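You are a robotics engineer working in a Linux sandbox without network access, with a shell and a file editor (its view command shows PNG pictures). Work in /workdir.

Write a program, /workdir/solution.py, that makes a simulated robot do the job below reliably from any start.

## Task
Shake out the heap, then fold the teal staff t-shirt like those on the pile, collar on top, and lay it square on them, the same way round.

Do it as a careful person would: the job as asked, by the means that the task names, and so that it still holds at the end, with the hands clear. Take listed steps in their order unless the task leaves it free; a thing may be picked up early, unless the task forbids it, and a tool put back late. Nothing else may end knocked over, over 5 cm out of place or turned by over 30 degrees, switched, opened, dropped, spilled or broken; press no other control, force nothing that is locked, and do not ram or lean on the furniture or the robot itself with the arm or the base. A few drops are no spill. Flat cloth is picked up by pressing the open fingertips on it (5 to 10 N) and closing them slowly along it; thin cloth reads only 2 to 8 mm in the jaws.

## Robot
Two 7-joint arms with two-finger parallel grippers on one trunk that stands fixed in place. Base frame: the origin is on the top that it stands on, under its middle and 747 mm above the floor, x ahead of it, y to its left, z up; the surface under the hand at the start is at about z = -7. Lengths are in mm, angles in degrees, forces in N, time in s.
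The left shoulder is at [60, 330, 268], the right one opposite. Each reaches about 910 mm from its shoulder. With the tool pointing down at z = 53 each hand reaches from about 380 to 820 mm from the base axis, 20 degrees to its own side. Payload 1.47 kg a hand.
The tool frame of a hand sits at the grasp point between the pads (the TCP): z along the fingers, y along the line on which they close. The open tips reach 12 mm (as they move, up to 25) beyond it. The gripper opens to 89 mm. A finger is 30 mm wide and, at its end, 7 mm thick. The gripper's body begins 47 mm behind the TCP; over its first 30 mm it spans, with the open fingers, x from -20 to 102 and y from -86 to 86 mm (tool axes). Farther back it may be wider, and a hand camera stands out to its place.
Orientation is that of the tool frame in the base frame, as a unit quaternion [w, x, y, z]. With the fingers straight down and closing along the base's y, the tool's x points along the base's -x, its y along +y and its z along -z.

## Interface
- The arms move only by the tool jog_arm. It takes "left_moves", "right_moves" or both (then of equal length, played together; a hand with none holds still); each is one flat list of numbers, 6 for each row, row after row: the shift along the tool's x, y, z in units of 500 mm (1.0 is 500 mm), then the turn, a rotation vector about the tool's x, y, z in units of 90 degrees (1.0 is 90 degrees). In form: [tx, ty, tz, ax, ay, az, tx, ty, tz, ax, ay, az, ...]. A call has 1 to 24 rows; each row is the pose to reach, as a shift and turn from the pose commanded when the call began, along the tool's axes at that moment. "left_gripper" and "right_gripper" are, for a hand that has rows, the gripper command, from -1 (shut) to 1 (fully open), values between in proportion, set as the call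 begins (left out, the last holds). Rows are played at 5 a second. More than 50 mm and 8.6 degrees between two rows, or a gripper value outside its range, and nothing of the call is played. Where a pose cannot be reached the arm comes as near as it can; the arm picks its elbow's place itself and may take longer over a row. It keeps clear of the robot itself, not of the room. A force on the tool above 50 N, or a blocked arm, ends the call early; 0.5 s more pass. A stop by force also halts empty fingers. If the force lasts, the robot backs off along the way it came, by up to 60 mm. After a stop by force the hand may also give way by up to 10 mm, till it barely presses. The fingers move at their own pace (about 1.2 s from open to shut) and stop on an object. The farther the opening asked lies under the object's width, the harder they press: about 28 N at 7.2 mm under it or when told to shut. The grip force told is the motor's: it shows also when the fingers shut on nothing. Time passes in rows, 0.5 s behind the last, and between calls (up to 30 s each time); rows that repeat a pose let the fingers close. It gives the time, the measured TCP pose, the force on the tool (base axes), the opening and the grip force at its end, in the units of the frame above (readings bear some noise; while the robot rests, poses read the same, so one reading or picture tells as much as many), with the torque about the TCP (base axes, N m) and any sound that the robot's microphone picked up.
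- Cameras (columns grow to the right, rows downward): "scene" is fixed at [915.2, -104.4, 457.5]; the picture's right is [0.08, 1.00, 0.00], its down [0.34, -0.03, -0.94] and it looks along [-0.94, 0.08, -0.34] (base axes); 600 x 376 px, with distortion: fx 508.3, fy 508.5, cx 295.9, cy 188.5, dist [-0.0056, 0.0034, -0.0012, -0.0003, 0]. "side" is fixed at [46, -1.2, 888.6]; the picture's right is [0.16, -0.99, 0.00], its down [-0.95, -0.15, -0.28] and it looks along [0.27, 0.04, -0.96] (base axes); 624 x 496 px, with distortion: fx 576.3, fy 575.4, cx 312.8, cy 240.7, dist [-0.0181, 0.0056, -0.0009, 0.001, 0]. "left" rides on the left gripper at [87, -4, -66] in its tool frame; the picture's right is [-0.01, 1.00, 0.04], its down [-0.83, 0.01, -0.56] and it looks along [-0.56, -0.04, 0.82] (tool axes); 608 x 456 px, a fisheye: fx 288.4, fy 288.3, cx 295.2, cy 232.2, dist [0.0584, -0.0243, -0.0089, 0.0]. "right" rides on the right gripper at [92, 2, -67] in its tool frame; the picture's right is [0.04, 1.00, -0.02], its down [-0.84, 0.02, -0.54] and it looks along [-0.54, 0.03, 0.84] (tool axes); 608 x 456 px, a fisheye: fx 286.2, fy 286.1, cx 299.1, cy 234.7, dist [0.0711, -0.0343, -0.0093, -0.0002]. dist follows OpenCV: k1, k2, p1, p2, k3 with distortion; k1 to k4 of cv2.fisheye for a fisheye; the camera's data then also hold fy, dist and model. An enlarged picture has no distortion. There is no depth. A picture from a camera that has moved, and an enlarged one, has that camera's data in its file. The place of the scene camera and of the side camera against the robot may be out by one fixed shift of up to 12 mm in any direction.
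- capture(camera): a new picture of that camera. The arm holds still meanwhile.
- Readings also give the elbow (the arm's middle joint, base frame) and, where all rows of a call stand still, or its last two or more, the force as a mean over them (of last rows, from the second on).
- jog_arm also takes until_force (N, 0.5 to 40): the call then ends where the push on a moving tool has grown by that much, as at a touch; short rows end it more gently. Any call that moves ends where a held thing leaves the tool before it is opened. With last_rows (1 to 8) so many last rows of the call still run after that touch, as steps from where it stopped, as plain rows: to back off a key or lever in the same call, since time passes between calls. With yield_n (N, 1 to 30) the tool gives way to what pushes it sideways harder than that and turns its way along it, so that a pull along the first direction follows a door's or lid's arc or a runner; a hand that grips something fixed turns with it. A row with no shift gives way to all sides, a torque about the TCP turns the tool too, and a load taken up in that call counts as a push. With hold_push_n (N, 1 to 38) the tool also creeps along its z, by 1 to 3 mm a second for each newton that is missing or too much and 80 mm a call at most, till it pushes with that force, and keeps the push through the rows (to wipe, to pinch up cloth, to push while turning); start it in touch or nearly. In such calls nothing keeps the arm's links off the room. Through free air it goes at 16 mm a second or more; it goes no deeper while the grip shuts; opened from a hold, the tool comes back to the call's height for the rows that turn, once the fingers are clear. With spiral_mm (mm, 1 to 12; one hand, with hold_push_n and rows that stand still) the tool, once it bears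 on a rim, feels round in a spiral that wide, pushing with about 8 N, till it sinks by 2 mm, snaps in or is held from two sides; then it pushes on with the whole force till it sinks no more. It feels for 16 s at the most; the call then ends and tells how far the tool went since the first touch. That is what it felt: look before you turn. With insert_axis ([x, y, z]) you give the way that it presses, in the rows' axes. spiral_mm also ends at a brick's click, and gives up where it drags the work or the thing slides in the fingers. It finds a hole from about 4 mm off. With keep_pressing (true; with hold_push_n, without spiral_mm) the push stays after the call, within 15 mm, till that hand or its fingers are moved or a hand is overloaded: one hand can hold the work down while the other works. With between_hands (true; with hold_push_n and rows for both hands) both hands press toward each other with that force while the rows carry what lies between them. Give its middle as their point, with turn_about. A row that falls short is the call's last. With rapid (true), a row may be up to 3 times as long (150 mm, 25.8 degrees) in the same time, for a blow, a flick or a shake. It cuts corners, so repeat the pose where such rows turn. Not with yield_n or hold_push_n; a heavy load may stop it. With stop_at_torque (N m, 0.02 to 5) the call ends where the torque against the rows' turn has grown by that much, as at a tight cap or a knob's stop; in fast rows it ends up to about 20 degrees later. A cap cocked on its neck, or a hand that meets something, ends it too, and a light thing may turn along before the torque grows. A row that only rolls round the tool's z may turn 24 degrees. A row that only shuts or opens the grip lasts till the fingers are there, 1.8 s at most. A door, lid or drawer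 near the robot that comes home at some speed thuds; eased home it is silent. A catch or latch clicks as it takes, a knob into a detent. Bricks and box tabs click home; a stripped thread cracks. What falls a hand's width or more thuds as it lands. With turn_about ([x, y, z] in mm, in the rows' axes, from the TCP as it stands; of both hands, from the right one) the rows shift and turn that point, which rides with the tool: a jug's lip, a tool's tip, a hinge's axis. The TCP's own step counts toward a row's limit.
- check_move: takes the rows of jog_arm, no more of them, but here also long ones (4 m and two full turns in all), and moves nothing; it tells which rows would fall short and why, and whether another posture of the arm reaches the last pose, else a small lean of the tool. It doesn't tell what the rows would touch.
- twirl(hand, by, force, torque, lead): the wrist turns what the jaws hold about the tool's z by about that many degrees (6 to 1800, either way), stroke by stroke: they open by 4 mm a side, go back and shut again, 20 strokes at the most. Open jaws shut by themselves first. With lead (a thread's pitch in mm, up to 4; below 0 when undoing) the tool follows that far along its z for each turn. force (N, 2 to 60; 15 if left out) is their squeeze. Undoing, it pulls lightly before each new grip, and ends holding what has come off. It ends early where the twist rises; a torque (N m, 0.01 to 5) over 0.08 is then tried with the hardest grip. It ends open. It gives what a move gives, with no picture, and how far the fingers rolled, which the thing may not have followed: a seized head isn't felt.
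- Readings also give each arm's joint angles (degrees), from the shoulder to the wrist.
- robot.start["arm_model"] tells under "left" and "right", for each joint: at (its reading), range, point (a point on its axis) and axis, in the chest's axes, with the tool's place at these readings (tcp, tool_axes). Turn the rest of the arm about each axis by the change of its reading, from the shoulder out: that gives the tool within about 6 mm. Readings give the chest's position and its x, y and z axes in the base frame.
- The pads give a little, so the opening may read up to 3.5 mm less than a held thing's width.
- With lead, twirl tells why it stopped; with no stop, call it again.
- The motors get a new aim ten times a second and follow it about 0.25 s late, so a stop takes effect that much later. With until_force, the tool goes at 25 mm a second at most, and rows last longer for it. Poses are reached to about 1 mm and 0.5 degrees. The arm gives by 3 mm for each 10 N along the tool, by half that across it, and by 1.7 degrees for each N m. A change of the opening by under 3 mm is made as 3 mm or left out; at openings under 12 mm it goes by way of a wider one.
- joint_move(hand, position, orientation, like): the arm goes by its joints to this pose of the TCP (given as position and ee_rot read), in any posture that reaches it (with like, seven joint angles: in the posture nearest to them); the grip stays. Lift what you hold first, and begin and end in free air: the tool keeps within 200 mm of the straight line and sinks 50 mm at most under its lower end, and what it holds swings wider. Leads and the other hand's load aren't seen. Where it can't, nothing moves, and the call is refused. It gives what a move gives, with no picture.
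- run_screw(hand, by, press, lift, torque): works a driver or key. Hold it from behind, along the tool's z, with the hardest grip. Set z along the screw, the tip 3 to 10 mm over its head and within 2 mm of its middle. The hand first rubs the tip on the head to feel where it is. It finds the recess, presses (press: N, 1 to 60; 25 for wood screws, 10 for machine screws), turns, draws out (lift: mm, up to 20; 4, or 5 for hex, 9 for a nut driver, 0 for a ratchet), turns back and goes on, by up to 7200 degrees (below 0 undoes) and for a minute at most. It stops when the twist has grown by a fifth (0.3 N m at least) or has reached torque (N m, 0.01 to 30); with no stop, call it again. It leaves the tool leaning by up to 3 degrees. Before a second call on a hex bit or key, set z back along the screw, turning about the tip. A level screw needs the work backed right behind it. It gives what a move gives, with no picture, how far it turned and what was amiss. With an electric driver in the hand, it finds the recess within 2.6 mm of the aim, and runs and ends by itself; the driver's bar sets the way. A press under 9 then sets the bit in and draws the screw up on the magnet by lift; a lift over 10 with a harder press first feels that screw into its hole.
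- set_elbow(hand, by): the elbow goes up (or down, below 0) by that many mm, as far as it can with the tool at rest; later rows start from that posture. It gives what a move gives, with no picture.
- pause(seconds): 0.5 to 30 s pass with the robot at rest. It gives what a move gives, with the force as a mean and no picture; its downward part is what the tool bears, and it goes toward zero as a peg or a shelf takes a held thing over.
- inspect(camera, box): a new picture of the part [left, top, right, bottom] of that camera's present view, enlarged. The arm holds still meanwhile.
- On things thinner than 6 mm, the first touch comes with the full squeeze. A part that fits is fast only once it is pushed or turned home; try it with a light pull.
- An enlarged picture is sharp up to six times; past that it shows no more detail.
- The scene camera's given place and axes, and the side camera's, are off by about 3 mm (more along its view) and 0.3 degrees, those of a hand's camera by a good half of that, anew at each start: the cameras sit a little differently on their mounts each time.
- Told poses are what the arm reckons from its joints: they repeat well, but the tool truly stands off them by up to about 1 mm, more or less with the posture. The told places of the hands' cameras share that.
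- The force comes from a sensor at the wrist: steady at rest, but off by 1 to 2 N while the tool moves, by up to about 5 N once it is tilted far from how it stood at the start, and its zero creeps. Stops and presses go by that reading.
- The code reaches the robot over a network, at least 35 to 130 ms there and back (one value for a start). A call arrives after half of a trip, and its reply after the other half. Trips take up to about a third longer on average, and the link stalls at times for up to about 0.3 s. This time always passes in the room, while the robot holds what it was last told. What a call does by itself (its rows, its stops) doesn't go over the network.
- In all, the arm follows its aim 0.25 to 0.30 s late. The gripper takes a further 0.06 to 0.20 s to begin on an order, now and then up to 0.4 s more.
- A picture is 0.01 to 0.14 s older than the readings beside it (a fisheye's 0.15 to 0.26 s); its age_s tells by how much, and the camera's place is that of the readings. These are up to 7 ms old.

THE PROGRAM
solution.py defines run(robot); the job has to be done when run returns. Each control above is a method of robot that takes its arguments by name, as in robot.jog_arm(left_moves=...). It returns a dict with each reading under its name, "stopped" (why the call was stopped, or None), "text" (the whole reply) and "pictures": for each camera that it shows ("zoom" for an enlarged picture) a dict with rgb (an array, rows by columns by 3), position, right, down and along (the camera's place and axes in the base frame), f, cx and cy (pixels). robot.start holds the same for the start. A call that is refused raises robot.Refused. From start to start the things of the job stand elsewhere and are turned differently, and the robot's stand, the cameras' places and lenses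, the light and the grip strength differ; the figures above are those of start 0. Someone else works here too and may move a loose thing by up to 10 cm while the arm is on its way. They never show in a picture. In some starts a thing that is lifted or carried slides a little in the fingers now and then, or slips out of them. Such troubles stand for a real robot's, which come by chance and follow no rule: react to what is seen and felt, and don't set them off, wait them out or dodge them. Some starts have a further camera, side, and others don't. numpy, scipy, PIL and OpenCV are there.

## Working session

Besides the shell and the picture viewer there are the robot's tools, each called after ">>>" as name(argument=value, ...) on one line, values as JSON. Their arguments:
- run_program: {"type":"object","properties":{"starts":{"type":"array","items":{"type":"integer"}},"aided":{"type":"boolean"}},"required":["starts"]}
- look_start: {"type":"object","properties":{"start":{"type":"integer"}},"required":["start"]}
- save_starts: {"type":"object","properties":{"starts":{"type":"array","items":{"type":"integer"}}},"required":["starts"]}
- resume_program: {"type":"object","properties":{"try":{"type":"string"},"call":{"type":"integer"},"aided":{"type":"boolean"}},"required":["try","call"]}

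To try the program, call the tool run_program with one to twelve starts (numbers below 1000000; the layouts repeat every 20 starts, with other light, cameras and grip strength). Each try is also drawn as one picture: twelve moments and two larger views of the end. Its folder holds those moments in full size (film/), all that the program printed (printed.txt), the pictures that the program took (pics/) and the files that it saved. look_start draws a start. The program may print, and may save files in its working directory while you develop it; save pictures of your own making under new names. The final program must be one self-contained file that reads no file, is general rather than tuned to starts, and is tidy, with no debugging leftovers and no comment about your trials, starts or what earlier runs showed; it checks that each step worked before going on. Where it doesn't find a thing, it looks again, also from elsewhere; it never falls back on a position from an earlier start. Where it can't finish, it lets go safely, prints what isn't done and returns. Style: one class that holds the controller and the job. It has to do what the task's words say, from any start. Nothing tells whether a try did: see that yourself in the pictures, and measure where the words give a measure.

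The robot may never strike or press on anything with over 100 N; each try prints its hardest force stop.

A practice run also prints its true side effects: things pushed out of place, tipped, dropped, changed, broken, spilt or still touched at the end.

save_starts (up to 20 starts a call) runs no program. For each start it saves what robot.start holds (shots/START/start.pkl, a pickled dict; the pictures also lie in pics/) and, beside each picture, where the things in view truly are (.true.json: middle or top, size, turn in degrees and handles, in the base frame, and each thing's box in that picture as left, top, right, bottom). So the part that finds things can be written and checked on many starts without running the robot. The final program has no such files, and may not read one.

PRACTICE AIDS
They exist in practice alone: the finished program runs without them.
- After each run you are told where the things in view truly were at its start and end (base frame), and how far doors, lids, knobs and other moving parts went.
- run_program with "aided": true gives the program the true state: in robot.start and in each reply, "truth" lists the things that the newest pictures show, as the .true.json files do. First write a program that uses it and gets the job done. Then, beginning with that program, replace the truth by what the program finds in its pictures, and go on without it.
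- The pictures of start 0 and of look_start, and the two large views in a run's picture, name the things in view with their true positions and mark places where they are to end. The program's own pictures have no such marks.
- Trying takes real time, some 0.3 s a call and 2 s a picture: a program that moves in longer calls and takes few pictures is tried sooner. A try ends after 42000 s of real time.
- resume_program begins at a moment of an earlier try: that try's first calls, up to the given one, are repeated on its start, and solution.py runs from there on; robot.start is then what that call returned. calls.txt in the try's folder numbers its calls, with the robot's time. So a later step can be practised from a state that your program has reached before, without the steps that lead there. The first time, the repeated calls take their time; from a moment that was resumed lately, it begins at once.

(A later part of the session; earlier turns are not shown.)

```bash
cd /workdir && cat dev/job1.py
```

```text
    # ------------------------------------------------------------------ survey

    def lookout(self, hand):
        """The pose from which the left hand overlooks the free bench, and the right the pile."""
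        if self.pile is None:
            return np.array([480.0, 270.0 * OUTWARD[hand], 490.0]), self.aim(0, 14)
        y = (self.side + self.inner) / 2 if hand == "left" else self.pile["middle"][1]
        return np.array([450.0, y, 490.0]), self.aim(0, 6)

    def search(self, hand, find):
        """What a function finds in a hand's picture, taken from here or else from nearby."""
        place, turn = self.pose[hand]
        for shift in ([0, -70, 30], [-40, 50, 50]):
            try:
                return find(self.capture(hand))
            except Trouble:
                self.move({hand: (place + shift, turn)})
        return find(self.capture(hand))

    def survey(self):
        """Find the bench's edges and height, and the pile."""
        for hand in HANDS:
            self.swing_to(hand, self.lookout(hand))
        picture, (angle, self.front, self.side) = self.search("left", lambda seen: (seen, self.bench_edges(seen)))
        self.set_frame(self.bench @ Rotation.from_euler("z", angle, degrees=True).as_matrix(), self.level[2])
        spots = [[self.front - 70, y] for y in min(self.side - 150, 330) + np.array([0, -60, 60, -120, -180])]
        bare = self.at(ndimage.distance_transform_edt(1 - self.teal(self.plan_view(picture))) * CELL, spots)
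        spot = spots[np.argmax(np.minimum(bare, 60))]
        self.move({"left": (spot + [60], self.aim(0))}, grip={"left": 20})
        if not self.touch("left", 70):
            raise Trouble("the bench top wasn't felt")
        self.set_frame(self.bench, self.reading["left_position"][2] - TIP)
        _, self.front, self.side = self.bench_edges(picture)
        self.search("right", self.find_pile)
        self.move({hand: self.lookout(hand) for hand in HANDS}, grip={"left": OPEN})
        self.search("right", self.find_pile)

    def find_pile(self, picture, height=45.0):
        """Find the oblong of the folded shirts, whose top is at about this height."""
        cloth = self.teal(self.plan_view(picture, height))
        for radius in (8, 50, 100):
            for mask in self.blobs(cv2.morphologyEx(cloth, cv2.MORPH_OPEN, self.disc(radius)), 60000):
                pile = self.rectangle(mask)
                if pile["fill"] > 0.83 and pile["length"] < 1.45 * pile["width"]:
                    self.set_pile(dict(pile, height=height), picture)
                    return
        raise Trouble("the pile doesn't show")

    def set_pile(self, pile, picture):
        self.pile = dict(pile, corner=self.pile_corner(pile, picture))
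        self.inner = self.corners(pile, 20)[:, 1].max()

    def pile_corner(self, pile, picture):
        """The far right corner of the pile, which the shirt leaves in view, and its right edge's bearing."""
        mask = self.teal(self.plan_view(picture, pile["height"]))
        corner, angle = self.corners(pile)[3], pile["angle"]
        for _ in range(3):
            outside = corner - np.array([pile["length"] / 2, 125]) @ self.axes(angle)
            side, inward = self.straight_edge(1 - mask, outside, angle + 90, np.arange(-60.0, 121, 10))
            angle = inward - 90
            axes = self.axes(angle)
            far = self.rim(mask, side + np.arange(25.0, 75, 5)[:, None] * axes[1], angle)
            corner = side + axes[0] * np.median((far - side) @ axes[0])
        return corner, angle

    def track_pile(self):
        """Follow the pile with the right hand's camera, in case it has been moved."""
        pile, picture = self.pile, self.capture("right")
        (before, old_angle), (now, angle) = pile["corner"], self.pile_corner(pile, picture)
        turn = angle - old_angle
        if 20 < np.linalg.norm(now - before) < 140 and abs(turn) < 20:
            middle = now + (pile["middle"] - before) @ self.axes(turn)
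            self.set_pile(dict(pile, middle=middle, angle=pile["angle"] + turn), picture)

    def beyond_pile(self, points):
        """How far places lie outside the pile's edges."""
        offsets = (points - self.pile["middle"]) @ self.axes(self.pile["angle"]).T
        return (np.abs(offsets) - [self.pile["length"] / 2, self.pile["width"] / 2]).max(axis=-1)

    def cloth(self, picture, height):
        """A map of the cloth that a picture shows beside the pile."""
        mask = self.teal(self.plan_view(picture, height))
        eye = self.to_bench(picture["position"])
        foot = self.corners(self.pile, 14)
        top = eye[:2] + (foot - eye[:2]) * (eye[2] - height) / (eye[2] - self.pile["height"])
        cells = ((np.vstack([foot, top]) - MAP_ORIGIN) / CELL)[:, ::-1].round().astype(np.int32)
        return cv2.fillConvexPoly(mask, cv2.convexHull(cells), 0)

    def find_shirt(self, picture, height=5.0, near=None):
        """The patch that the shirt covers beside the pile: the largest, or that nearest a place."""
        found = self.blobs(self.cloth(picture, height), 2000)
        if not found:
            raise Trouble("the shirt doesn't show")
        if near is None:
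            return found[0]
        return min(found, key=lambda patch: np.linalg.norm(self.cells(patch) - near, axis=1).min())

    # ---------------------------------------------------------------- handling

    def approach(self, spots, above=130.0):
        """Goals that bring the open fingertips down on the cloth at (place, heading)."""
        return {hand: [self.easy(hand, np.r_[place, TIP + above], heading),
                       (np.r_[place, TIP + 45], self.aim(heading)), (np.r_[place, TIP + 4], self.aim(heading))]
                for hand, (place, heading) in spots.items()}

    def pinch(self, spots, width=56.0, above=130.0):
        """Pinch the cloth on the bench at (place, heading); tell whether all these hands hold it."""
        self.move(self.approach(spots, above), step=80, grip=dict.fromkeys(spots, width))
        return self.shut(spots)

    def shut(self, hands):
        """Press the open fingertips on the cloth and shut them; tell whether all hold cloth."""
        self.play({hand: [self.pose[hand]] * 2 for hand in hands}, dict.fromkeys(hands, 0), hold_push_n=6)
        self.facing.update({hand: OUTWARD[hand] for hand in hands})
        return all(map(self.holds, hands))

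    def let_go(self, views):
        """Open these hands, ease them out of the cloth and take them up to their poses."""
        self.play({hand: [self.shifted(hand, [0, 0, rise]) for rise in (0, 0, 0, 0, 12, 30, 50)] for hand in views},
                  dict.fromkeys(views, 32))
        self.move({hand: [self.shifted(hand, [0, 0, 50]), view] for hand, view in views.items()},
                  step=80, grip=dict.fromkeys(views, OPEN))
        self.untwist(views)

    def shifted(self, hand, shift):
        """The hand's pose moved by so much, with the lean that the new place needs."""
        place, turn = self.pose[hand]
        now, then = self.tilt(hand, [place, place + shift])
        return place + shift, then @ now.T @ turn

    def pair(self, middle, z, span, angle=0.0, turn=90.0):
        """Poses of both hands that hold the shirt between them."""
        across = self.direction(angle + 90) * span / 2
        return {hand: self.easy(hand, np.r_[middle + out * across, z], angle + turn * self.facing[hand])
                for hand, out in OUTWARD.items()}

    def carry(self, *stops, **options):
        """Take the shirt through these poses of both hands."""
        self.move({hand: [stop[hand] for stop in stops] for hand in HANDS}, **options)
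        if not all(map(self.holds, HANDS)):
            raise Trouble("the shirt slipped out of a hand")

    def span(self):
        return np.linalg.norm(self.pose["left"][0] - self.pose["right"][0])

    def between_hands(self):
        return (self.pose["left"][0] + self.pose["right"][0])[:2] / 2

    def keeper(self):
        """A hand that holds the shirt, if there is one."""
        return next(filter(self.holds, HANDS), None)

    def heading_for(self, hand, place, heading):
        """This side for the camera, or the opposite one if the wrist can't turn so far."""
        reach = self.bearing(place - self.shoulder(hand)[:2])
        return heading if abs(self.wrap(heading - reach)) < 158 else heading + 180

    def sharpness(self, mask, points):
        """The share of bare bench round places on the shirt's outline."""
        return 1 - self.at(cv2.blur(mask.astype(np.float32), (41, 41)), points)

    def tip_spot(self, hand, mask, tip, inset):
        """A place just inside a tip of the outline, and the heading out of the cloth."""
        cells = self.cells(mask)
        outward = self.unit(tip - cells[np.linalg.norm(cells - tip, axis=1) < 60].mean(axis=0))
        place = tip - outward * inset
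        return place, self.heading_for(hand, place, self.bearing(outward))

    def take_tip(self, hand, merit, near=None, height=8.0, above=130.0):
        """Pinch the place on the shirt's outline that has the most merit and is in reach."""
        view = self.pose[hand]
        for inset in (24, 32, 40):
            mask = self.search(hand, lambda picture: self.find_shirt(picture, height, near))
            points = self.outline(mask)
            radius = np.linalg.norm(points - self.shoulder(hand)[:2], axis=1)
            usable = ((radius > 240) & (radius < 735) & (points[:, 0] > 150) & (points[:, 0] < self.front - 8)
                      & (points[:, 1] > self.pile["middle"][1]) & (points[:, 1] < self.side - 8))
            merits = np.where(usable, merit(mask, points), -np.inf)
            while merits.max() > -np.inf:
                tip = points[np.argmax(merits)]
                spots = {hand: self.tip_spot(hand, mask, tip, inset)}
                if self.beyond_pile(spots[hand][0]) > 48 and self.feasible(self.approach(spots, above)):
                    break
                merits[np.linalg.norm(points - tip, axis=1) < 25] = -np.inf
            else:
                raise Trouble(f"no tip of the shirt is in the {hand} hand's reach")
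            if self.pinch(spots, above=above):
                return
            self.let_go({hand: view})
        raise Trouble(f"the {hand} hand got no hold of the shirt")

    # ------------------------------------------------------------- shaking out

    def pick_up(self):
        """Get two tips of the shirt that lie far apart into the hands; tell which has the older hold."""
        by_tip = self.keeper() is not None
        if not by_tip:
            try:
                self.take_tip("left", lambda mask, points: self.sharpness(mask, points) - 0.2 * (points[:, 0] < 180),
                              height=25, above=170)
            except Trouble:
                if not (self.draped and self.take_from_pile()):
                    raise
        hand = self.keeper()
        for rest in (3, 2, 1, 0):
            length = self.hand_over(hand)
            self.draped = False
            if by_tip and length > LOOSE or not rest:
                return hand
            self.grip({hand: OPEN})
            hand, by_tip = OTHER[hand], True

    def take_from_pile(self):
        """Pinch the shirt where it bulges above the pile's top; tell whether it was there."""
        pile = self.pile
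        for across, depth in ((0, 0), (70, 4), (-70, 8)):
            spot = pile["middle"] + [120, across] @ self.axes(pile["angle"])
            self.move({"right": [(np.r_[spot, pile["height"] + TIP + above], self.aim(pile["angle"]))
                                 for above in (60, -depth)]}, grip={"right": 56})
            self.grip({"right": 0})
            if self.holds("right"):
                return True
            self.let_go({"right": self.lookout("right")})
        return False

    def hand_over(self, hand):
        """Shake the shirt in one hand, lay its lowest tip out and take that with the other; tell its length."""
        other, out = OTHER[hand], OUTWARD[hand]
        if hand == "left":
            spot, start = np.array([420.0, self.inner + 170]), np.array([420.0, self.inner + 110])
            watch = np.array([470.0, spot[1] - 330, 260]), self.aim(-90, 55, 90)
        else:
            spot = start = np.array([400.0, min(self.inner + 270, 190)])
            watch = np.array([560.0, min(spot[1] + 250, self.side - 150), 200]), self.aim(55, 28, -125)
        offset = spot - self.shoulder(hand)[:2]
        top = np.r_[spot, min(920, 340 + np.sqrt(635 ** 2 - (np.linalg.norm(offset) - WRIST) ** 2))]
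        rise = np.r_[(self.pose[hand][0][:2] + spot) / 2, max(380, self.pose[hand][0][2])]
        self.move({hand: [self.easy(hand, rise), (top, self.aim(self.bearing(offset), 90, self.bearing(offset)))],
                   other: [(np.r_[watch[0][:2], 420], self.aim(0)), watch]}, step=70)
        self.flick(hand)
        while (length := self.hanging_length(hand)) is None:
            if self.pose[hand][0][2] < 350 or not self.holds(hand):
                raise Trouble("no cloth hangs from the hand")
            self.move({hand: self.easy(hand, self.pose[hand][0] - [0, 0, 140])}, step=80)
        first = np.r_[start, min(self.pose[hand][0][2], length + 30)]
        last = np.r_[start + [20, out * 320], max(length - 230, 120)]
        view = np.r_[450, min(start[1] - out * 90, self.side - 110), 380], self.aim(0, 6)
        self.move({hand: [self.easy(hand, first), self.easy(hand, last)], other: [(None, None), view]})
        self.take_tip(other, lambda mask, points: -out * points[:, 1], near=start + [0, out * 120])
        return length

    def flick(self, hand):
        """Flap the level hand down and up from the wrist."""
        place, turn = self.pose[hand]
        lever = [WRIST_OFFSET, 0, WRIST]
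        dips = Rotation.from_euler("y", -24 * np.c_[[1, 2, 1, 0] * 2 + [1, 0] * 2], degrees=True).as_matrix()
        self.play(self.rehearse({hand: [(place + (t - turn) @ lever, t) for t in turn @ dips]}), rapid=True)

    def hanging_length(self, hand):
        """How far the shirt hangs down from a hand, as the other one sees it."""
        picture = self.capture(OTHER[hand])
        top, eye = self.pose[hand][0], self.to_bench(picture["position"])
        ahead, across = self.axes(self.bearing(top - eye))
        heights, offsets = np.meshgrid(np.arange(0, top[2], CELL), np.arange(-200, 200, CELL), indexing="ij")
        mask = self.teal(self.sample(picture, np.dstack([top[:2] + offsets[..., None] * across, heights])))
        rays = [np.r_[corner, z] - eye for corner in self.corners(self.pile, 15) for z in (0, self.pile["height"] + 5)]
        rays = [ray * ((top - eye)[:2] @ ahead) / (ray[:2] @ ahead) for ray in rays if ray[:2] @ ahead > 20]
        if len(rays) > 2:
            pile = np.array([[ray[:2] @ across + 200, eye[2] + ray[2]] for ray in rays]) / CELL
            cv2.fillConvexPoly(mask, cv2.convexHull(pile.round().astype(np.int32)), 0)
        found = self.blobs(mask, 1200)
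        return top[2] - np.nonzero(found[0])[0].min() * CELL if found else None

    def lane(self, span):
        """The y along which hands so far apart carry the shirt over the free bench."""
        best = (self.side + self.inner) / 2 if span < HEM_SPANS[1] else max(self.inner + HALF_BODY + 15, 0)
        return min(best, self.side - 86 - span / 2)

    def shake_out(self, most):
        """Lift the shirt in both hands, pull it just taut and shake it; tell the hands' distance."""
        middle, z = [self.front - 100, self.lane(most)], 710
        least = np.clip(self.span() - 15, 260, most - 20)
        low = {hand: self.shifted(hand, [0, 0, max(0, 120 - self.pose[hand][0][2])]) for hand in HANDS}
        self.carry(low, self.pair([460, middle[1]], 400, min(least, 420)), self.pair(middle, z, least), step=70)
        self.carry(self.pair(middle, z, most), step=5, until_force=2.5)
        span = self.span() - 8
        self.untwist()
        self.play(self.rehearse({hand: [(place + [50 * dip, -4 * OUTWARD[hand], -100 * dip], turn)
                                        for dip in [1, 0] * 3 + [0]]
                                 for hand, (place, turn) in self.pose.items()}, give=True), rapid=True)
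        return span

    def lay_out(self, span, length):
        """Let the shirt hang beyond the bench's far edge, and draw about this length of it in over that."""
        x, z, turn = NEAREST, length - DRAW * (self.front - NEAREST), 90
        if span > HEM_SPANS[1]:
            x, z, turn, span = self.front - 310, 265 if span > 565 else 330, 102, min(span, 570)
        y = self.lane(span)
        angle = np.clip((self.inner + HALF_BODY + 15 - y) / 5, 0, 10)
        self.carry(self.pair([self.front + 50, y], 700, span), self.pair([self.front + 50, y], 470, span),
                   self.pair([x, y], z, span, angle, turn))

    def draw_in(self, spare, steps, cameras=HANDS):
        """Raise the hands till the shirt's end lies so far inside the bench's edge; give the last view of it."""
        while True:
            pictures = [self.capture(camera) for camera in cameras]
            mask = np.zeros(MAP_SHAPE, np.uint8)
            for patch in self.blobs(np.max([self.cloth(picture, 4) for picture in pictures], axis=0), 2000):
                if self.cells(patch)[0, 0] < self.front - 20:
                    mask |= patch
            excess = self.far_end(mask)[0] - self.front + spare
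            if excess < 0 or not steps:
                return pictures[0], mask
            self.carry({hand: self.shifted(hand, [0, 0, DRAW * (min(excess, spare + 15) + 12)]) for hand in HANDS})
            steps -= 1

    def far_end(self, mask):
        """Where the held shirt reaches farthest from the robot, slim spikes aside."""
        end = np.vstack([self.between_hands(), self.cells(mask)])[-150:]
        return np.array([end[0, 0], np.median(end[:, 1])])

    def find_hem(self, mask):
        """The left and the right corner of the hem, if the shirt's far end is square and as wide as that."""
        cells = self.cells(mask)
        strips = {}
        for angle in range(-24, 25, 2):
            turned = cells @ self.axes(angle).T
            strips[angle] = turned[np.abs(np.percentile(turned[:, 0], 99) - 50 - turned[:, 0]) < 50]
        angle = max(strips, key=lambda angle: len(strips[angle]))
        far, (right, left) = strips[angle][:, 0].max(), np.percentile(strips[angle][:, 1], [0.5, 99.5])
        corners = np.array([[far, left], [far, right]]) @ self.axes(angle)
        fill = len(strips[angle]) * CELL ** 2 / (100 * (left - right))
        if fill < 0.925 or not 405 < left - right < 500 or corners[:, 0].min() < 350:
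            return None
        points = self.outline(mask)
        return np.array([points[np.linalg.norm(points - corner, axis=1).argmin()] for corner in corners])

    def take_hem(self, corners):
        angle = self.bearing(corners[0] - corners[1]) - 90
        spots = {}
        for (hand, out), corner in zip(OUTWARD.items(), corners):
            place = np.minimum(corner - np.array([34, 23 * out]) @ self.axes(angle), [self.front - 28, np.inf])
            reach = self.bearing(place - self.shoulder(hand)[:2])
            spots[hand] = place, np.clip(angle + 90 * out, reach - 155, reach + 155)
        if not self.pinch(spots, 50):
            raise Trouble("a corner of the hem wasn't caught")

    def find_neck(self, mask):
        """The middle of the collar's edge, if the shirt's far end has the outline of collar and shoulders."""
        ends = CELL * (mask * np.arange(len(mask))[:, None]).max(axis=0)
        offsets, fits = np.arange(-140.0, 141, 4), []
        for y in self.between_hands()[1] + np.arange(-88, 89, 4):
            for half in (58, 66, 74, 82):
                rest = (ends[((y + offsets - MAP_ORIGIN[1]) / CELL).astype(int)]
                        - np.interp(np.abs(offsets) - half, [-82, -25, 0, 20, 82], [0, 3, 14, 0, -26]))
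                slope, x = np.polyfit(offsets, rest, 1)
                fits.append((np.abs(rest - x - slope * offsets).mean(), slope, x, y))
        misfit, slope, x, y = min(fits)
        by_hem = self.pose["left"][0][2] + DRAW * (x - NEAREST) > HEM_HOLD
        return np.array([x, y]) if misfit < 3.7 and abs(slope) < 0.18 and x < self.front and by_hem else None

    def front_is_up(self, picture, neck):
        close = self.enlarge("right", picture, np.r_[neck - [50, 0], 4], 145)
        return max(self.neckline(close, np.r_[neck + [0, aside], 4], 0, 45)[0] for aside in (-12, 0, 12)) > SEAM

    def swap_hands(self):
        """Put both held corners down, one behind the other, and take each with the other hand."""
        y = min(self.side - 235, self.inner + 390)
        line = np.clip(self.inner + 70, -90, 70)
        ends = {"left": np.array([self.front - 55, line + 30]), "right": np.array([205.0, line])}
        self.carry(self.pair([410, y], 690, 290), self.pair([410, y], 270, 290),
                   {"left": self.easy("left", np.r_[ends["left"], 40], 0),
                    "right": self.easy("right", np.r_[ends["right"], 40], -90)}, step=60)
        self.let_go({hand: self.lookout(hand) for hand in HANDS})
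        mask = self.search("left", self.find_shirt)
        points = self.outline(mask)
        spots = {}
        for hand in HANDS:
            near = points[np.linalg.norm(points - ends[OTHER[hand]], axis=1) < 70]
            if not len(near):
                raise Trouble("a corner of the hem doesn't show where it was put down")
            spots[hand] = self.tip_spot(hand, mask, near[np.argmax(self.sharpness(mask, near))], 24)[0], 15 * OUTWARD[hand]
        if not self.pinch(spots, above=150):
            raise Trouble("a corner of the hem wasn't caught")
        self.facing["left"] *= -1

    def spread(self, hand):
        """Work the shirt round until the hands hold its hem and it lies back up; tell where its collar is."""
        hem_lays = 0        # how often a hold that was taken on the hem may still be laid out
        for turn in range(12):
            span = self.shake_out(HEM_SPANS[1] - 1 if hem_lays else WIDEST)
            self.lay_out(span, HEM_HOLD + 15 if hem_lays else 620)
            if HEM_SPANS[0] < span < HEM_SPANS[1]:
                picture, mask = self.draw_in(2, 8, ["right"])
                if (neck := self.find_neck(mask)) is not None:
                    if not self.front_is_up(picture, neck):
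                        return neck
                    self.swap_hands()
                hem_lays = hem_lays - 1 if neck is None else 2
                if hem_lays > 0:
                    continue
            aside = self.far_end(self.draw_in(55, 4)[1])[1] - self.between_hands()[1]
            if turn % 2 == 0 and span > 565 and 90 < abs(aside) < 240:
                hand = "left" if aside > 0 else "right"
            hem_lays = 2 * self.regrip(hand)
            hand = OTHER[hand]
        raise Trouble("the shirt didn't come open")

    def regrip(self, hand):
        """Take the laid shirt's hem if that lies farthest, and tell so; else take its farthest tip in this hand."""
        y = self.between_hands()[1]
        self.carry(self.pair([NEAREST, y], 110, max(self.span() - 20, 260)))
        self.let_go({hand: self.lookout(hand) if hand == "left" else self.easy(hand, [440, 50, 450], 0)})
        near, held = [400, y], self.pose[OTHER[hand]][0][:2]
        hem = self.find_hem(self.search(hand, lambda picture: self.find_shirt(picture, near=near)))
        if hem is None:
            self.take_tip(hand, lambda mask, points: points[:, 0] + 300 * self.sharpness(mask, points)
                          - 1000 * (np.linalg.norm(points - held, axis=1) < 265), near)
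        else:
            self.let_go({OTHER[hand]: self.shifted(OTHER[hand], [120, 0, 90])})
            self.take_hem(hem)
        return hem is not None
```

```bash
cd /workdir && cat dev/job2.py
```

```text
    # ----------------------------------------------------------------- folding

    def halve(self, neck):
        """Lay the upper half out, carry the hem over to just short of the collar, and let it go."""
        span = self.span()
        way = ((300, 345, 0), (250, 285, 0), (155, 185, 0), (66, 55, 14))
        self.carry(*[self.pair(neck - [back, 0], z, span - slack) for back, z, slack in way], step=44)
        self.let_go({hand: self.lookout(hand) for hand in HANDS})

    def take_crease(self, neck):
        """Pinch both ends of the halved shirt's crease; tell the shirt's length and width."""
        mask = self.search("left", lambda picture: self.find_shirt(picture, 14))
        crease, angle = self.straight_edge(mask, neck - [200, 0], 180, np.arange(-170.0, 171, 10))
        axes = self.axes(angle - 180)
        starts = crease + np.arange(20.0, 45, 5)[:, None] * axes[0]
        left, right = (np.median((self.rim(mask, starts, angle - 90 * out) - crease) @ axes[1]) for out in (1, -1))
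        length = (neck - crease) @ axes[0]
        if abs(length + 18 - self.pile["length"]) > SLACK or left - right < 1.4 * self.pile["width"]:
            raise Trouble("the shirt didn't halve to the pile's length")
        for inset in (20, 30, 40):
            spots = {"left": (crease + np.array([inset, left - 32]) @ axes, angle + 90),
                     "right": (crease + np.array([inset, right + 32]) @ axes, angle - 90)}
            if self.feasible(self.approach(spots)):
                break
        if not self.pinch(spots):
            raise Trouble("the crease wasn't caught")
        self.facing = {hand: -out for hand, out in OUTWARD.items()}
        return length, left - right

    def turn_over(self, length):
        """Lift the halved shirt and lay it front up beside the pile, collar nearest; tell where its crease is."""
        span, axes = self.span() - 4, self.axes(SLANT)
        held = self.between_hands()
        x, shoulder = min(self.front - 45, 555), self.shoulder("right")
        end = np.array([x, min(shoulder[1] + np.sqrt(700 ** 2 - (x - shoulder[0]) ** 2), self.inner + 290)])
        end += np.array([10, -self.pile["width"] / 2]) @ axes
        start = end - axes[0] * (length + 15)
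        last = {hand: (place + [0, 0, self.pile["height"] * (hand == "right")],
                       self.aim(SLANT + 90 * self.facing[hand], 20, SLANT + 180))
                for hand, (place, _) in self.pair(end, 50, span, SLANT).items()}
        self.carry(self.pair(held + [50, 0], 150, span), self.pair(held + [170, 0], length + 110, span),
                   self.pair(start, length + 100, span, SLANT), step=44)
        self.untwist()
        self.carry(self.pair(start, length + 50, span, SLANT), self.pair(end - axes[0] * 80, 140, span, SLANT),
                   last, step=36)
        self.let_go({"left": self.easy("left", [430, end[1] + 140, 490], 0), "right": self.lookout("right")})
        return end + axes[0] * 20

    def take_side(self, crease, width):
        """Pinch the halved shirt along its left fold; tell where, along it, and how much cloth is right of it."""
        picture = self.capture("left")
        mask = self.find_shirt(picture, 14)
        crease, angle = self.straight_edge(mask, crease - self.direction(SLANT) * 120, SLANT, np.arange(60.0, 181, 10))
        axes = self.axes(angle)
        starts = crease + axes[1] * 120 - np.arange(20.0, 45, 5)[:, None] * axes[0]
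        crease = crease + axes[1] * (np.median((self.rim(mask, starts, angle + 90) - crease) @ axes[1]) - width / 2)
        starts = crease - axes[0] * 200 + np.linspace(-40, 40, 9)[:, None] * axes[1]
        length = np.median((crease - self.rim(self.find_shirt(picture), starts, angle + 180)) @ axes[0])
        neck = self.front_collar("left", picture, np.r_[crease - axes[0] * length, 6], angle + 180)
        askew = (neck - crease) @ axes[1]
        if abs(length + 8 - self.pile["length"]) > SLACK or abs(askew) > 55:
            raise Trouble("the halved shirt didn't stay square")
        line = self.pile["width"] / 2 - 3
        grips = {"left": 72 - length / 2, "right": length / 2 - 32}
        if not self.pinch({hand: (neck + np.array([length / 2 + along, line]) @ axes, angle)
                           for hand, along in grips.items()}, 60):
            raise Trouble("the side fold wasn't caught")
        grips["right"] -= 3
        return grips, HALF_BODY + line + askew / 2

    def draping(self, grips, across, height, lean=0):
        """Poses that put the fingertips above the pile: so far along, across and above its top."""
        pile = self.pile
        poses = {}
        for hand, along in grips.items():
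            tip = np.r_[pile["middle"] + np.array([along, across]) @ self.axes(pile["angle"]), pile["height"] + height]
            if hand == "left":
                offset = tip - self.shoulder(hand)
                far = np.linalg.norm(offset + [0, 0, 110])
                full = 80 + np.degrees(np.arctan2(offset[2], np.hypot(*offset[:2])))
                slope = np.interp(far, [450, 700, 900], [min(full - 30, 45), min(full - 23, 45), full])
                turn = self.aim(pile["angle"], slope, min(pile["angle"] - 90, self.bearing(offset) - 22))
            elif lean:
                turn = self.aim(pile["angle"], lean, pile["angle"] - 90)
            else:
                turn = self.easy(hand, tip + [0, 0, TIP], pile["angle"])[1]
            poses[hand] = tip - TIP * turn[:, 2], turn
        return poses

    def drape(self, grips, cloth):
        """Lay the shirt on the pile to the right and back, so that both of its sides fold under."""
        hang, half = cloth - TIP, self.pile["width"] / 2
        flap = cloth - 2 * half - 21
        peel = {hand: self.shifted(hand, np.r_[30 * self.direction(SLANT - 90), 130]) for hand in HANDS}
        self.carry(peel, self.draping(grips, 230, 380), self.draping(grips, flap - half + 150, hang + 150), step=44)
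        self.draped = True
        self.untwist()
        self.track_pile()
        course = ((flap - half, hang, 0), (-half - 5, hang - flap + 15, 0), (30 - half, hang - flap - 7, 0),
                  (half - 90, 100, 25), (half - 18, 22, 45))
        for farthest in np.arange(-half - 5, 0, 8):
            way = [self.draping(grips, max(across, farthest), height - 0.9 * max(farthest - across, 0), lean)
                   for across, height, lean in course]
            if self.feasible({hand: [stop[hand] for stop in way] for hand in HANDS}, 26):
                break
        self.carry(*way, step=26)
        self.play({hand: [self.pose[hand]] * 2 for hand in HANDS}, dict.fromkeys(HANDS, 28))
        back = {hand: (place - axes[:, 2] * 70, axes) for hand, (place, axes) in self.pose.items()}
        self.move({"left": [back["left"], (back["left"][0] + [0, 100, 160], None)],
                   "right": [back["right"], self.lookout("right")]})
        self.swing_to("left", self.lookout("left"))
        self.grip(dict.fromkeys(HANDS, OPEN))

    def check_fold(self):
        """See that the shirt lies within the pile's edges, with its collar on top and in the middle."""
        pile, picture = self.pile, self.capture("right")
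        axes, top = self.axes(pile["angle"]), pile["height"] + 12
        mask = cv2.morphologyEx(self.teal(self.plan_view(picture, top)), cv2.MORPH_OPEN, self.disc(14))
        for patch in self.blobs(mask):
            if self.beyond_pile(self.outline(patch)).max() > 24:
                raise Trouble("the shirt sticks out beyond the pile")
        starts = pile["middle"] + np.linspace(-40, 40, 9)[:, None] * axes[1]
        neck = np.median(self.rim(mask, starts, pile["angle"] + 180), axis=0)
        neck = self.front_collar("right", picture, np.r_[neck, top], pile["angle"] + 180)
        if abs((neck - pile["middle"]) @ axes[1]) > 28:
            raise Trouble("the collar isn't in the middle")

    # ----------------------------------------------------------------- the job

    def regroup(self):
        """Bring both hands to their lookouts from wherever they are; one may keep hold of the shirt."""
        keeper = self.keeper()
        self.grip({hand: 60 for hand in HANDS if hand != keeper})
        waiting = list(HANDS)
        for hand in HANDS * 2:
            way = {hand: [self.shifted(hand, [0, 0, 80 * (self.pose[hand][0][2] < 300)]), self.lookout(hand)]}
            if hand in waiting and self.feasible(way):
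                self.move(way, step=80)
                waiting.remove(hand)
        for hand in waiting:
            place, turn = self.pose[hand]
            self.play({hand: [(place + [0, 0, rise], turn) for rise in (35, 70, 105)]})
            self.swing_to(hand, self.lookout(hand))
        self.untwist()
        self.grip({hand: OPEN for hand in HANDS if hand != keeper})

    def put_down(self):
        """Leave the shirt on the free bench, with the hands clear of it."""
        self.regroup()
        for hand in filter(self.holds, HANDS):
            spot = [420, self.inner + 200]
            self.move({hand: [self.easy(hand, spot + [z]) for z in (300, 90)]})
            self.let_go({hand: self.lookout(hand)})

    def attempt(self):
        if self.pile is None:
            self.survey()
        else:
            self.regroup()
            if not self.draped and not self.holds("right"):
                self.track_pile()
        neck = self.spread(self.pick_up())
        self.halve(neck)
        length, width = self.take_crease(neck)
        self.drape(*self.take_side(self.turn_over(length), width))
        self.check_fold()

    def run(self):
        for _ in range(ATTEMPTS):
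            try:
                self.attempt()
                print("The shirt lies folded on the pile.")
                return
            except (Trouble, self.robot.Refused) as trouble:
                print(f"Setback: {trouble}.")
            if self.reading["time"] > PATIENCE:
                break
        try:
            self.put_down()
        except (Trouble, self.robot.Refused):
            self.robot.jog_arm(left_moves=[0.0] * 6, right_moves=[0.0] * 6, left_gripper=1.0, right_gripper=1.0)
        print("Not done: the shirt doesn't lie neatly folded on the pile.")


def run(robot):
    ShirtFolder(robot).run()
```

```bash
cd /workdir && cat dev/hooks.py dev/full.py dev/b.sh dev/m.sh dev/sub.py; ls dev
```

```text
import time, pickle, traceback
LOG = open('log.txt', 'w', buffering=1)
def log(*a): LOG.write(' '.join(map(str, a)) + '\n')
np.set_printoptions(precision=0, suppress=True, linewidth=200)
class Counted:
    def __init__(s, r): s.r = r; s.n = 0; s.start = r.start; s.Refused = r.Refused; s.truth = r.start.get('truth')
    def __getattr__(s, k):
        f = getattr(s.r, k)
        def g(**kw):
            s.n += 1; rep = f(**kw)
            if rep.get('truth'): s.truth = rep['truth']
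            if rep.get('stopped') and 'asked' not in rep['stopped']: log('  STOP', rep['stopped'])
            return rep
        return g
class Dev(ShirtFolder):
    def __init__(s, robot):
        s.t0 = time.time(); s.np = 0; super().__init__(Counted(robot))
    def say(s, m=''):
        l = s.reading
        log(f'[#{s.robot.n} {time.time()-s.t0:.0f}s t={l["time"]:.0f}]', m, *[f"{h[0].upper()}{s.measured(h)[0].round().astype(int).tolist()} F{s.force(h).round(1).tolist()} o{l[h+'_opening']}".replace(', ', ',') for h in HANDS])
    def capture(s, c):
        p = super().capture(c); s.keep(p, c); return p
    def state(s): return {k: v for k, v in s.__dict__.items() if k not in ('robot', 'reading', 't0', 'np')}
    def keep(s, p, c):
        q = dict(p); q['rgb'] = cv2.imencode('.jpg', p['rgb'], [cv2.IMWRITE_JPEG_QUALITY, 97, cv2.IMWRITE_JPEG_SAMPLING_FACTOR, cv2.IMWRITE_JPEG_SAMPLING_FACTOR_444])[1]
        pickle.dump(dict(pic=q, state=s.state(), K=s.kp(False)), open(f'p{s.robot.n:03d}_{c}.pkl', 'wb'))
    def kp(s, show=True):
        t = s.robot.truth
        for T in (t['things'] if isinstance(t, dict) else t or []):
            if 'staff' in T['name']:
                K = s.to_bench(T['own_corners'] + [T['neck']])
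                if show: log('   HHSSN', str(K.round().astype(int).tolist()).replace(', ', ','), T['lies_open'], round(T['top_z'] - s.level[2]))
                return K
    def enlarge(s, c, pic, place, r):
        p = super().enlarge(c, pic, place, r); s.keep(p, 'zoom'); return p
    def shots(s, m):
        s.capture('scene'); s.capture('right'); s.capture('left'); s.kp(); s.say(m); log('   q', s.joints('left'), s.joints('right'))
    def shut(s, hands):
        r = super().shut(hands); s.say('pinched'); log('   ff', *[s.reading[h + '_finger_force'] for h in HANDS]); return r
    def survey(s):
        super().survey(); log(s.front, s.side, round(s.inner), s.level, {k: np.round(v, 1).tolist() for k, v in s.pile.items() if k != 'corner'})
    def set_pile(s, p, pic):
        if s.pile is not None: s.say(f'PILEMOVED {p["middle"] - s.pile["middle"]} {p["angle"] - s.pile["angle"]:.1f}')
        super().set_pile(p, pic)
    def hanging_length(s, h):
        r = super().hanging_length(h); s.say(f'hang {r and round(r)}'); return r
    def shake_out(s, most):
        if s.reading['time'] > LIMIT: raise TimeoutError
        r = super().shake_out(most); s.say(f'stretched {r:.0f}'); return r
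    def find_hem(s, m):
        r = super().find_hem(m); s.kp(); s.say(f'LAID {r is not None}'); return r
    def draw_in(s, spare, *a):
        r = super().draw_in(spare, *a); s.say(f'DRAWN {spare} z{s.pose["left"][0][2]:.0f} {r[1] is not None and s.far_end(r[1]) - [s.front, s.between_hands()[1]]}'); return r
    def find_neck(s, m):
        r = super().find_neck(m); K = s.kp(); s.say(f'COLLAR {r}' + (f' true {K[4,:2]} {K[0,1] > K[1,1]}' if K is not None else '')); return r
    def halve(s, neck):
        s.say(f'CLOTH {s.pose["left"][0][2] + DRAW * (neck[0] - s.pose["left"][0][0]) - 63:.0f}'); super().halve(neck)
    def neckline(s, *a):
        r = super().neckline(*a); log('   seam', round(r[0], 2), a[1]); return r
    def swap_hands(s): s.say('SWAP x'); super().swap_hands(); s.kp()
    def take_crease(s, neck):
        try: r = None; r = super().take_crease(neck); return r
        finally: s.kp(); s.say(f'HALVED {r and np.round(r)}')
    def take_side(s, *a):
        try: r = None; r = super().take_side(*a); return r
        finally: s.kp(); s.say(f'TURNED {r and (round(r[0]["right"]), round(r[1]))}')
    def feasible(s, *a):
        r = super().feasible(*a)
        if not r: log('   infeasible', a[1:])
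        return r
    def check_fold(s):
        s.say('DRAPED x'); s.enlarge('right', s.capture('right'), np.r_[s.pile['middle'], 60], 260); s.kp(); super().check_fold(); s.say('DONE')
    def attempt(s):
        if s.reading['time'] > LIMIT: raise TimeoutError
        try: super().attempt()
        except (Trouble, s.robot.Refused) as e:
            log('   ', [(f.name, f.lineno) for f in traceback.extract_tb(e.__traceback__)]); s.say(f'TROUBLE {e}'); raise
LIMIT = 1e9
def run(robot):
    s = Job(robot)
    try: s.job()
    except Exception as e: log([(f.name, f.lineno) for f in traceback.extract_tb(e.__traceback__)]); s.say(repr(e))
class Job(Dev):
    def job(s): s.run()
LIMIT = 330
SLACK = 45
cd /workdir; cat dev/core.py dev/job1.py dev/job2.py dev/hooks.py dev/$1.py dev/starts.py > solution.py
cd /workdir; export OMP_NUM_THREADS=1 OPENBLAS_NUM_THREADS=1; sed 's#/tmp/mock#/tmp/mock2#g' dev/mock.py > /tmp/mock2.py
python dev/mock.py $(seq 0 9) > /tmp/m1 & python /tmp/mock2.py $(seq 10 19) > /tmp/m2; wait; cat /tmp/m1 /tmp/m2
def sub(f,a,b):
    f='/workdir/dev/'+f.split('/')[-1]; s=open(f).read(); assert s.count(a)==1,(f,a,s.count(a)); open(f,'w').write(s.replace(a,b))
def fn(f,name,new):
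    f='/workdir/dev/'+f; s=open(f).read(); a=s.index(f'    def {name}(')
    import re
    m=re.search(r'\n    (def |@|# ---)',s[a:]); b=a+m.start() if m else len(s)
    open(f,'w').write(s[:a]+new.strip('\n')+'\n'+s[b:])
b.sh
base.py
cam.py
core.py
drawn.py
e1.py
e10.py
e11.py
e2.py
e3.py
e4.py
e5.py
e6.py
e7.py
e8.py
e9.py
fin.py
full.py
hemtest.py
hooks.py
job1.py
job2.py
kin.py
laydata.py
lays.py
m.sh
mk.py
mk2.py
mk3.py
mock.py
mont.py
off.py
pv.py
raw.py
sm.py
starts.py
sub.py
wall.py
why.py
```

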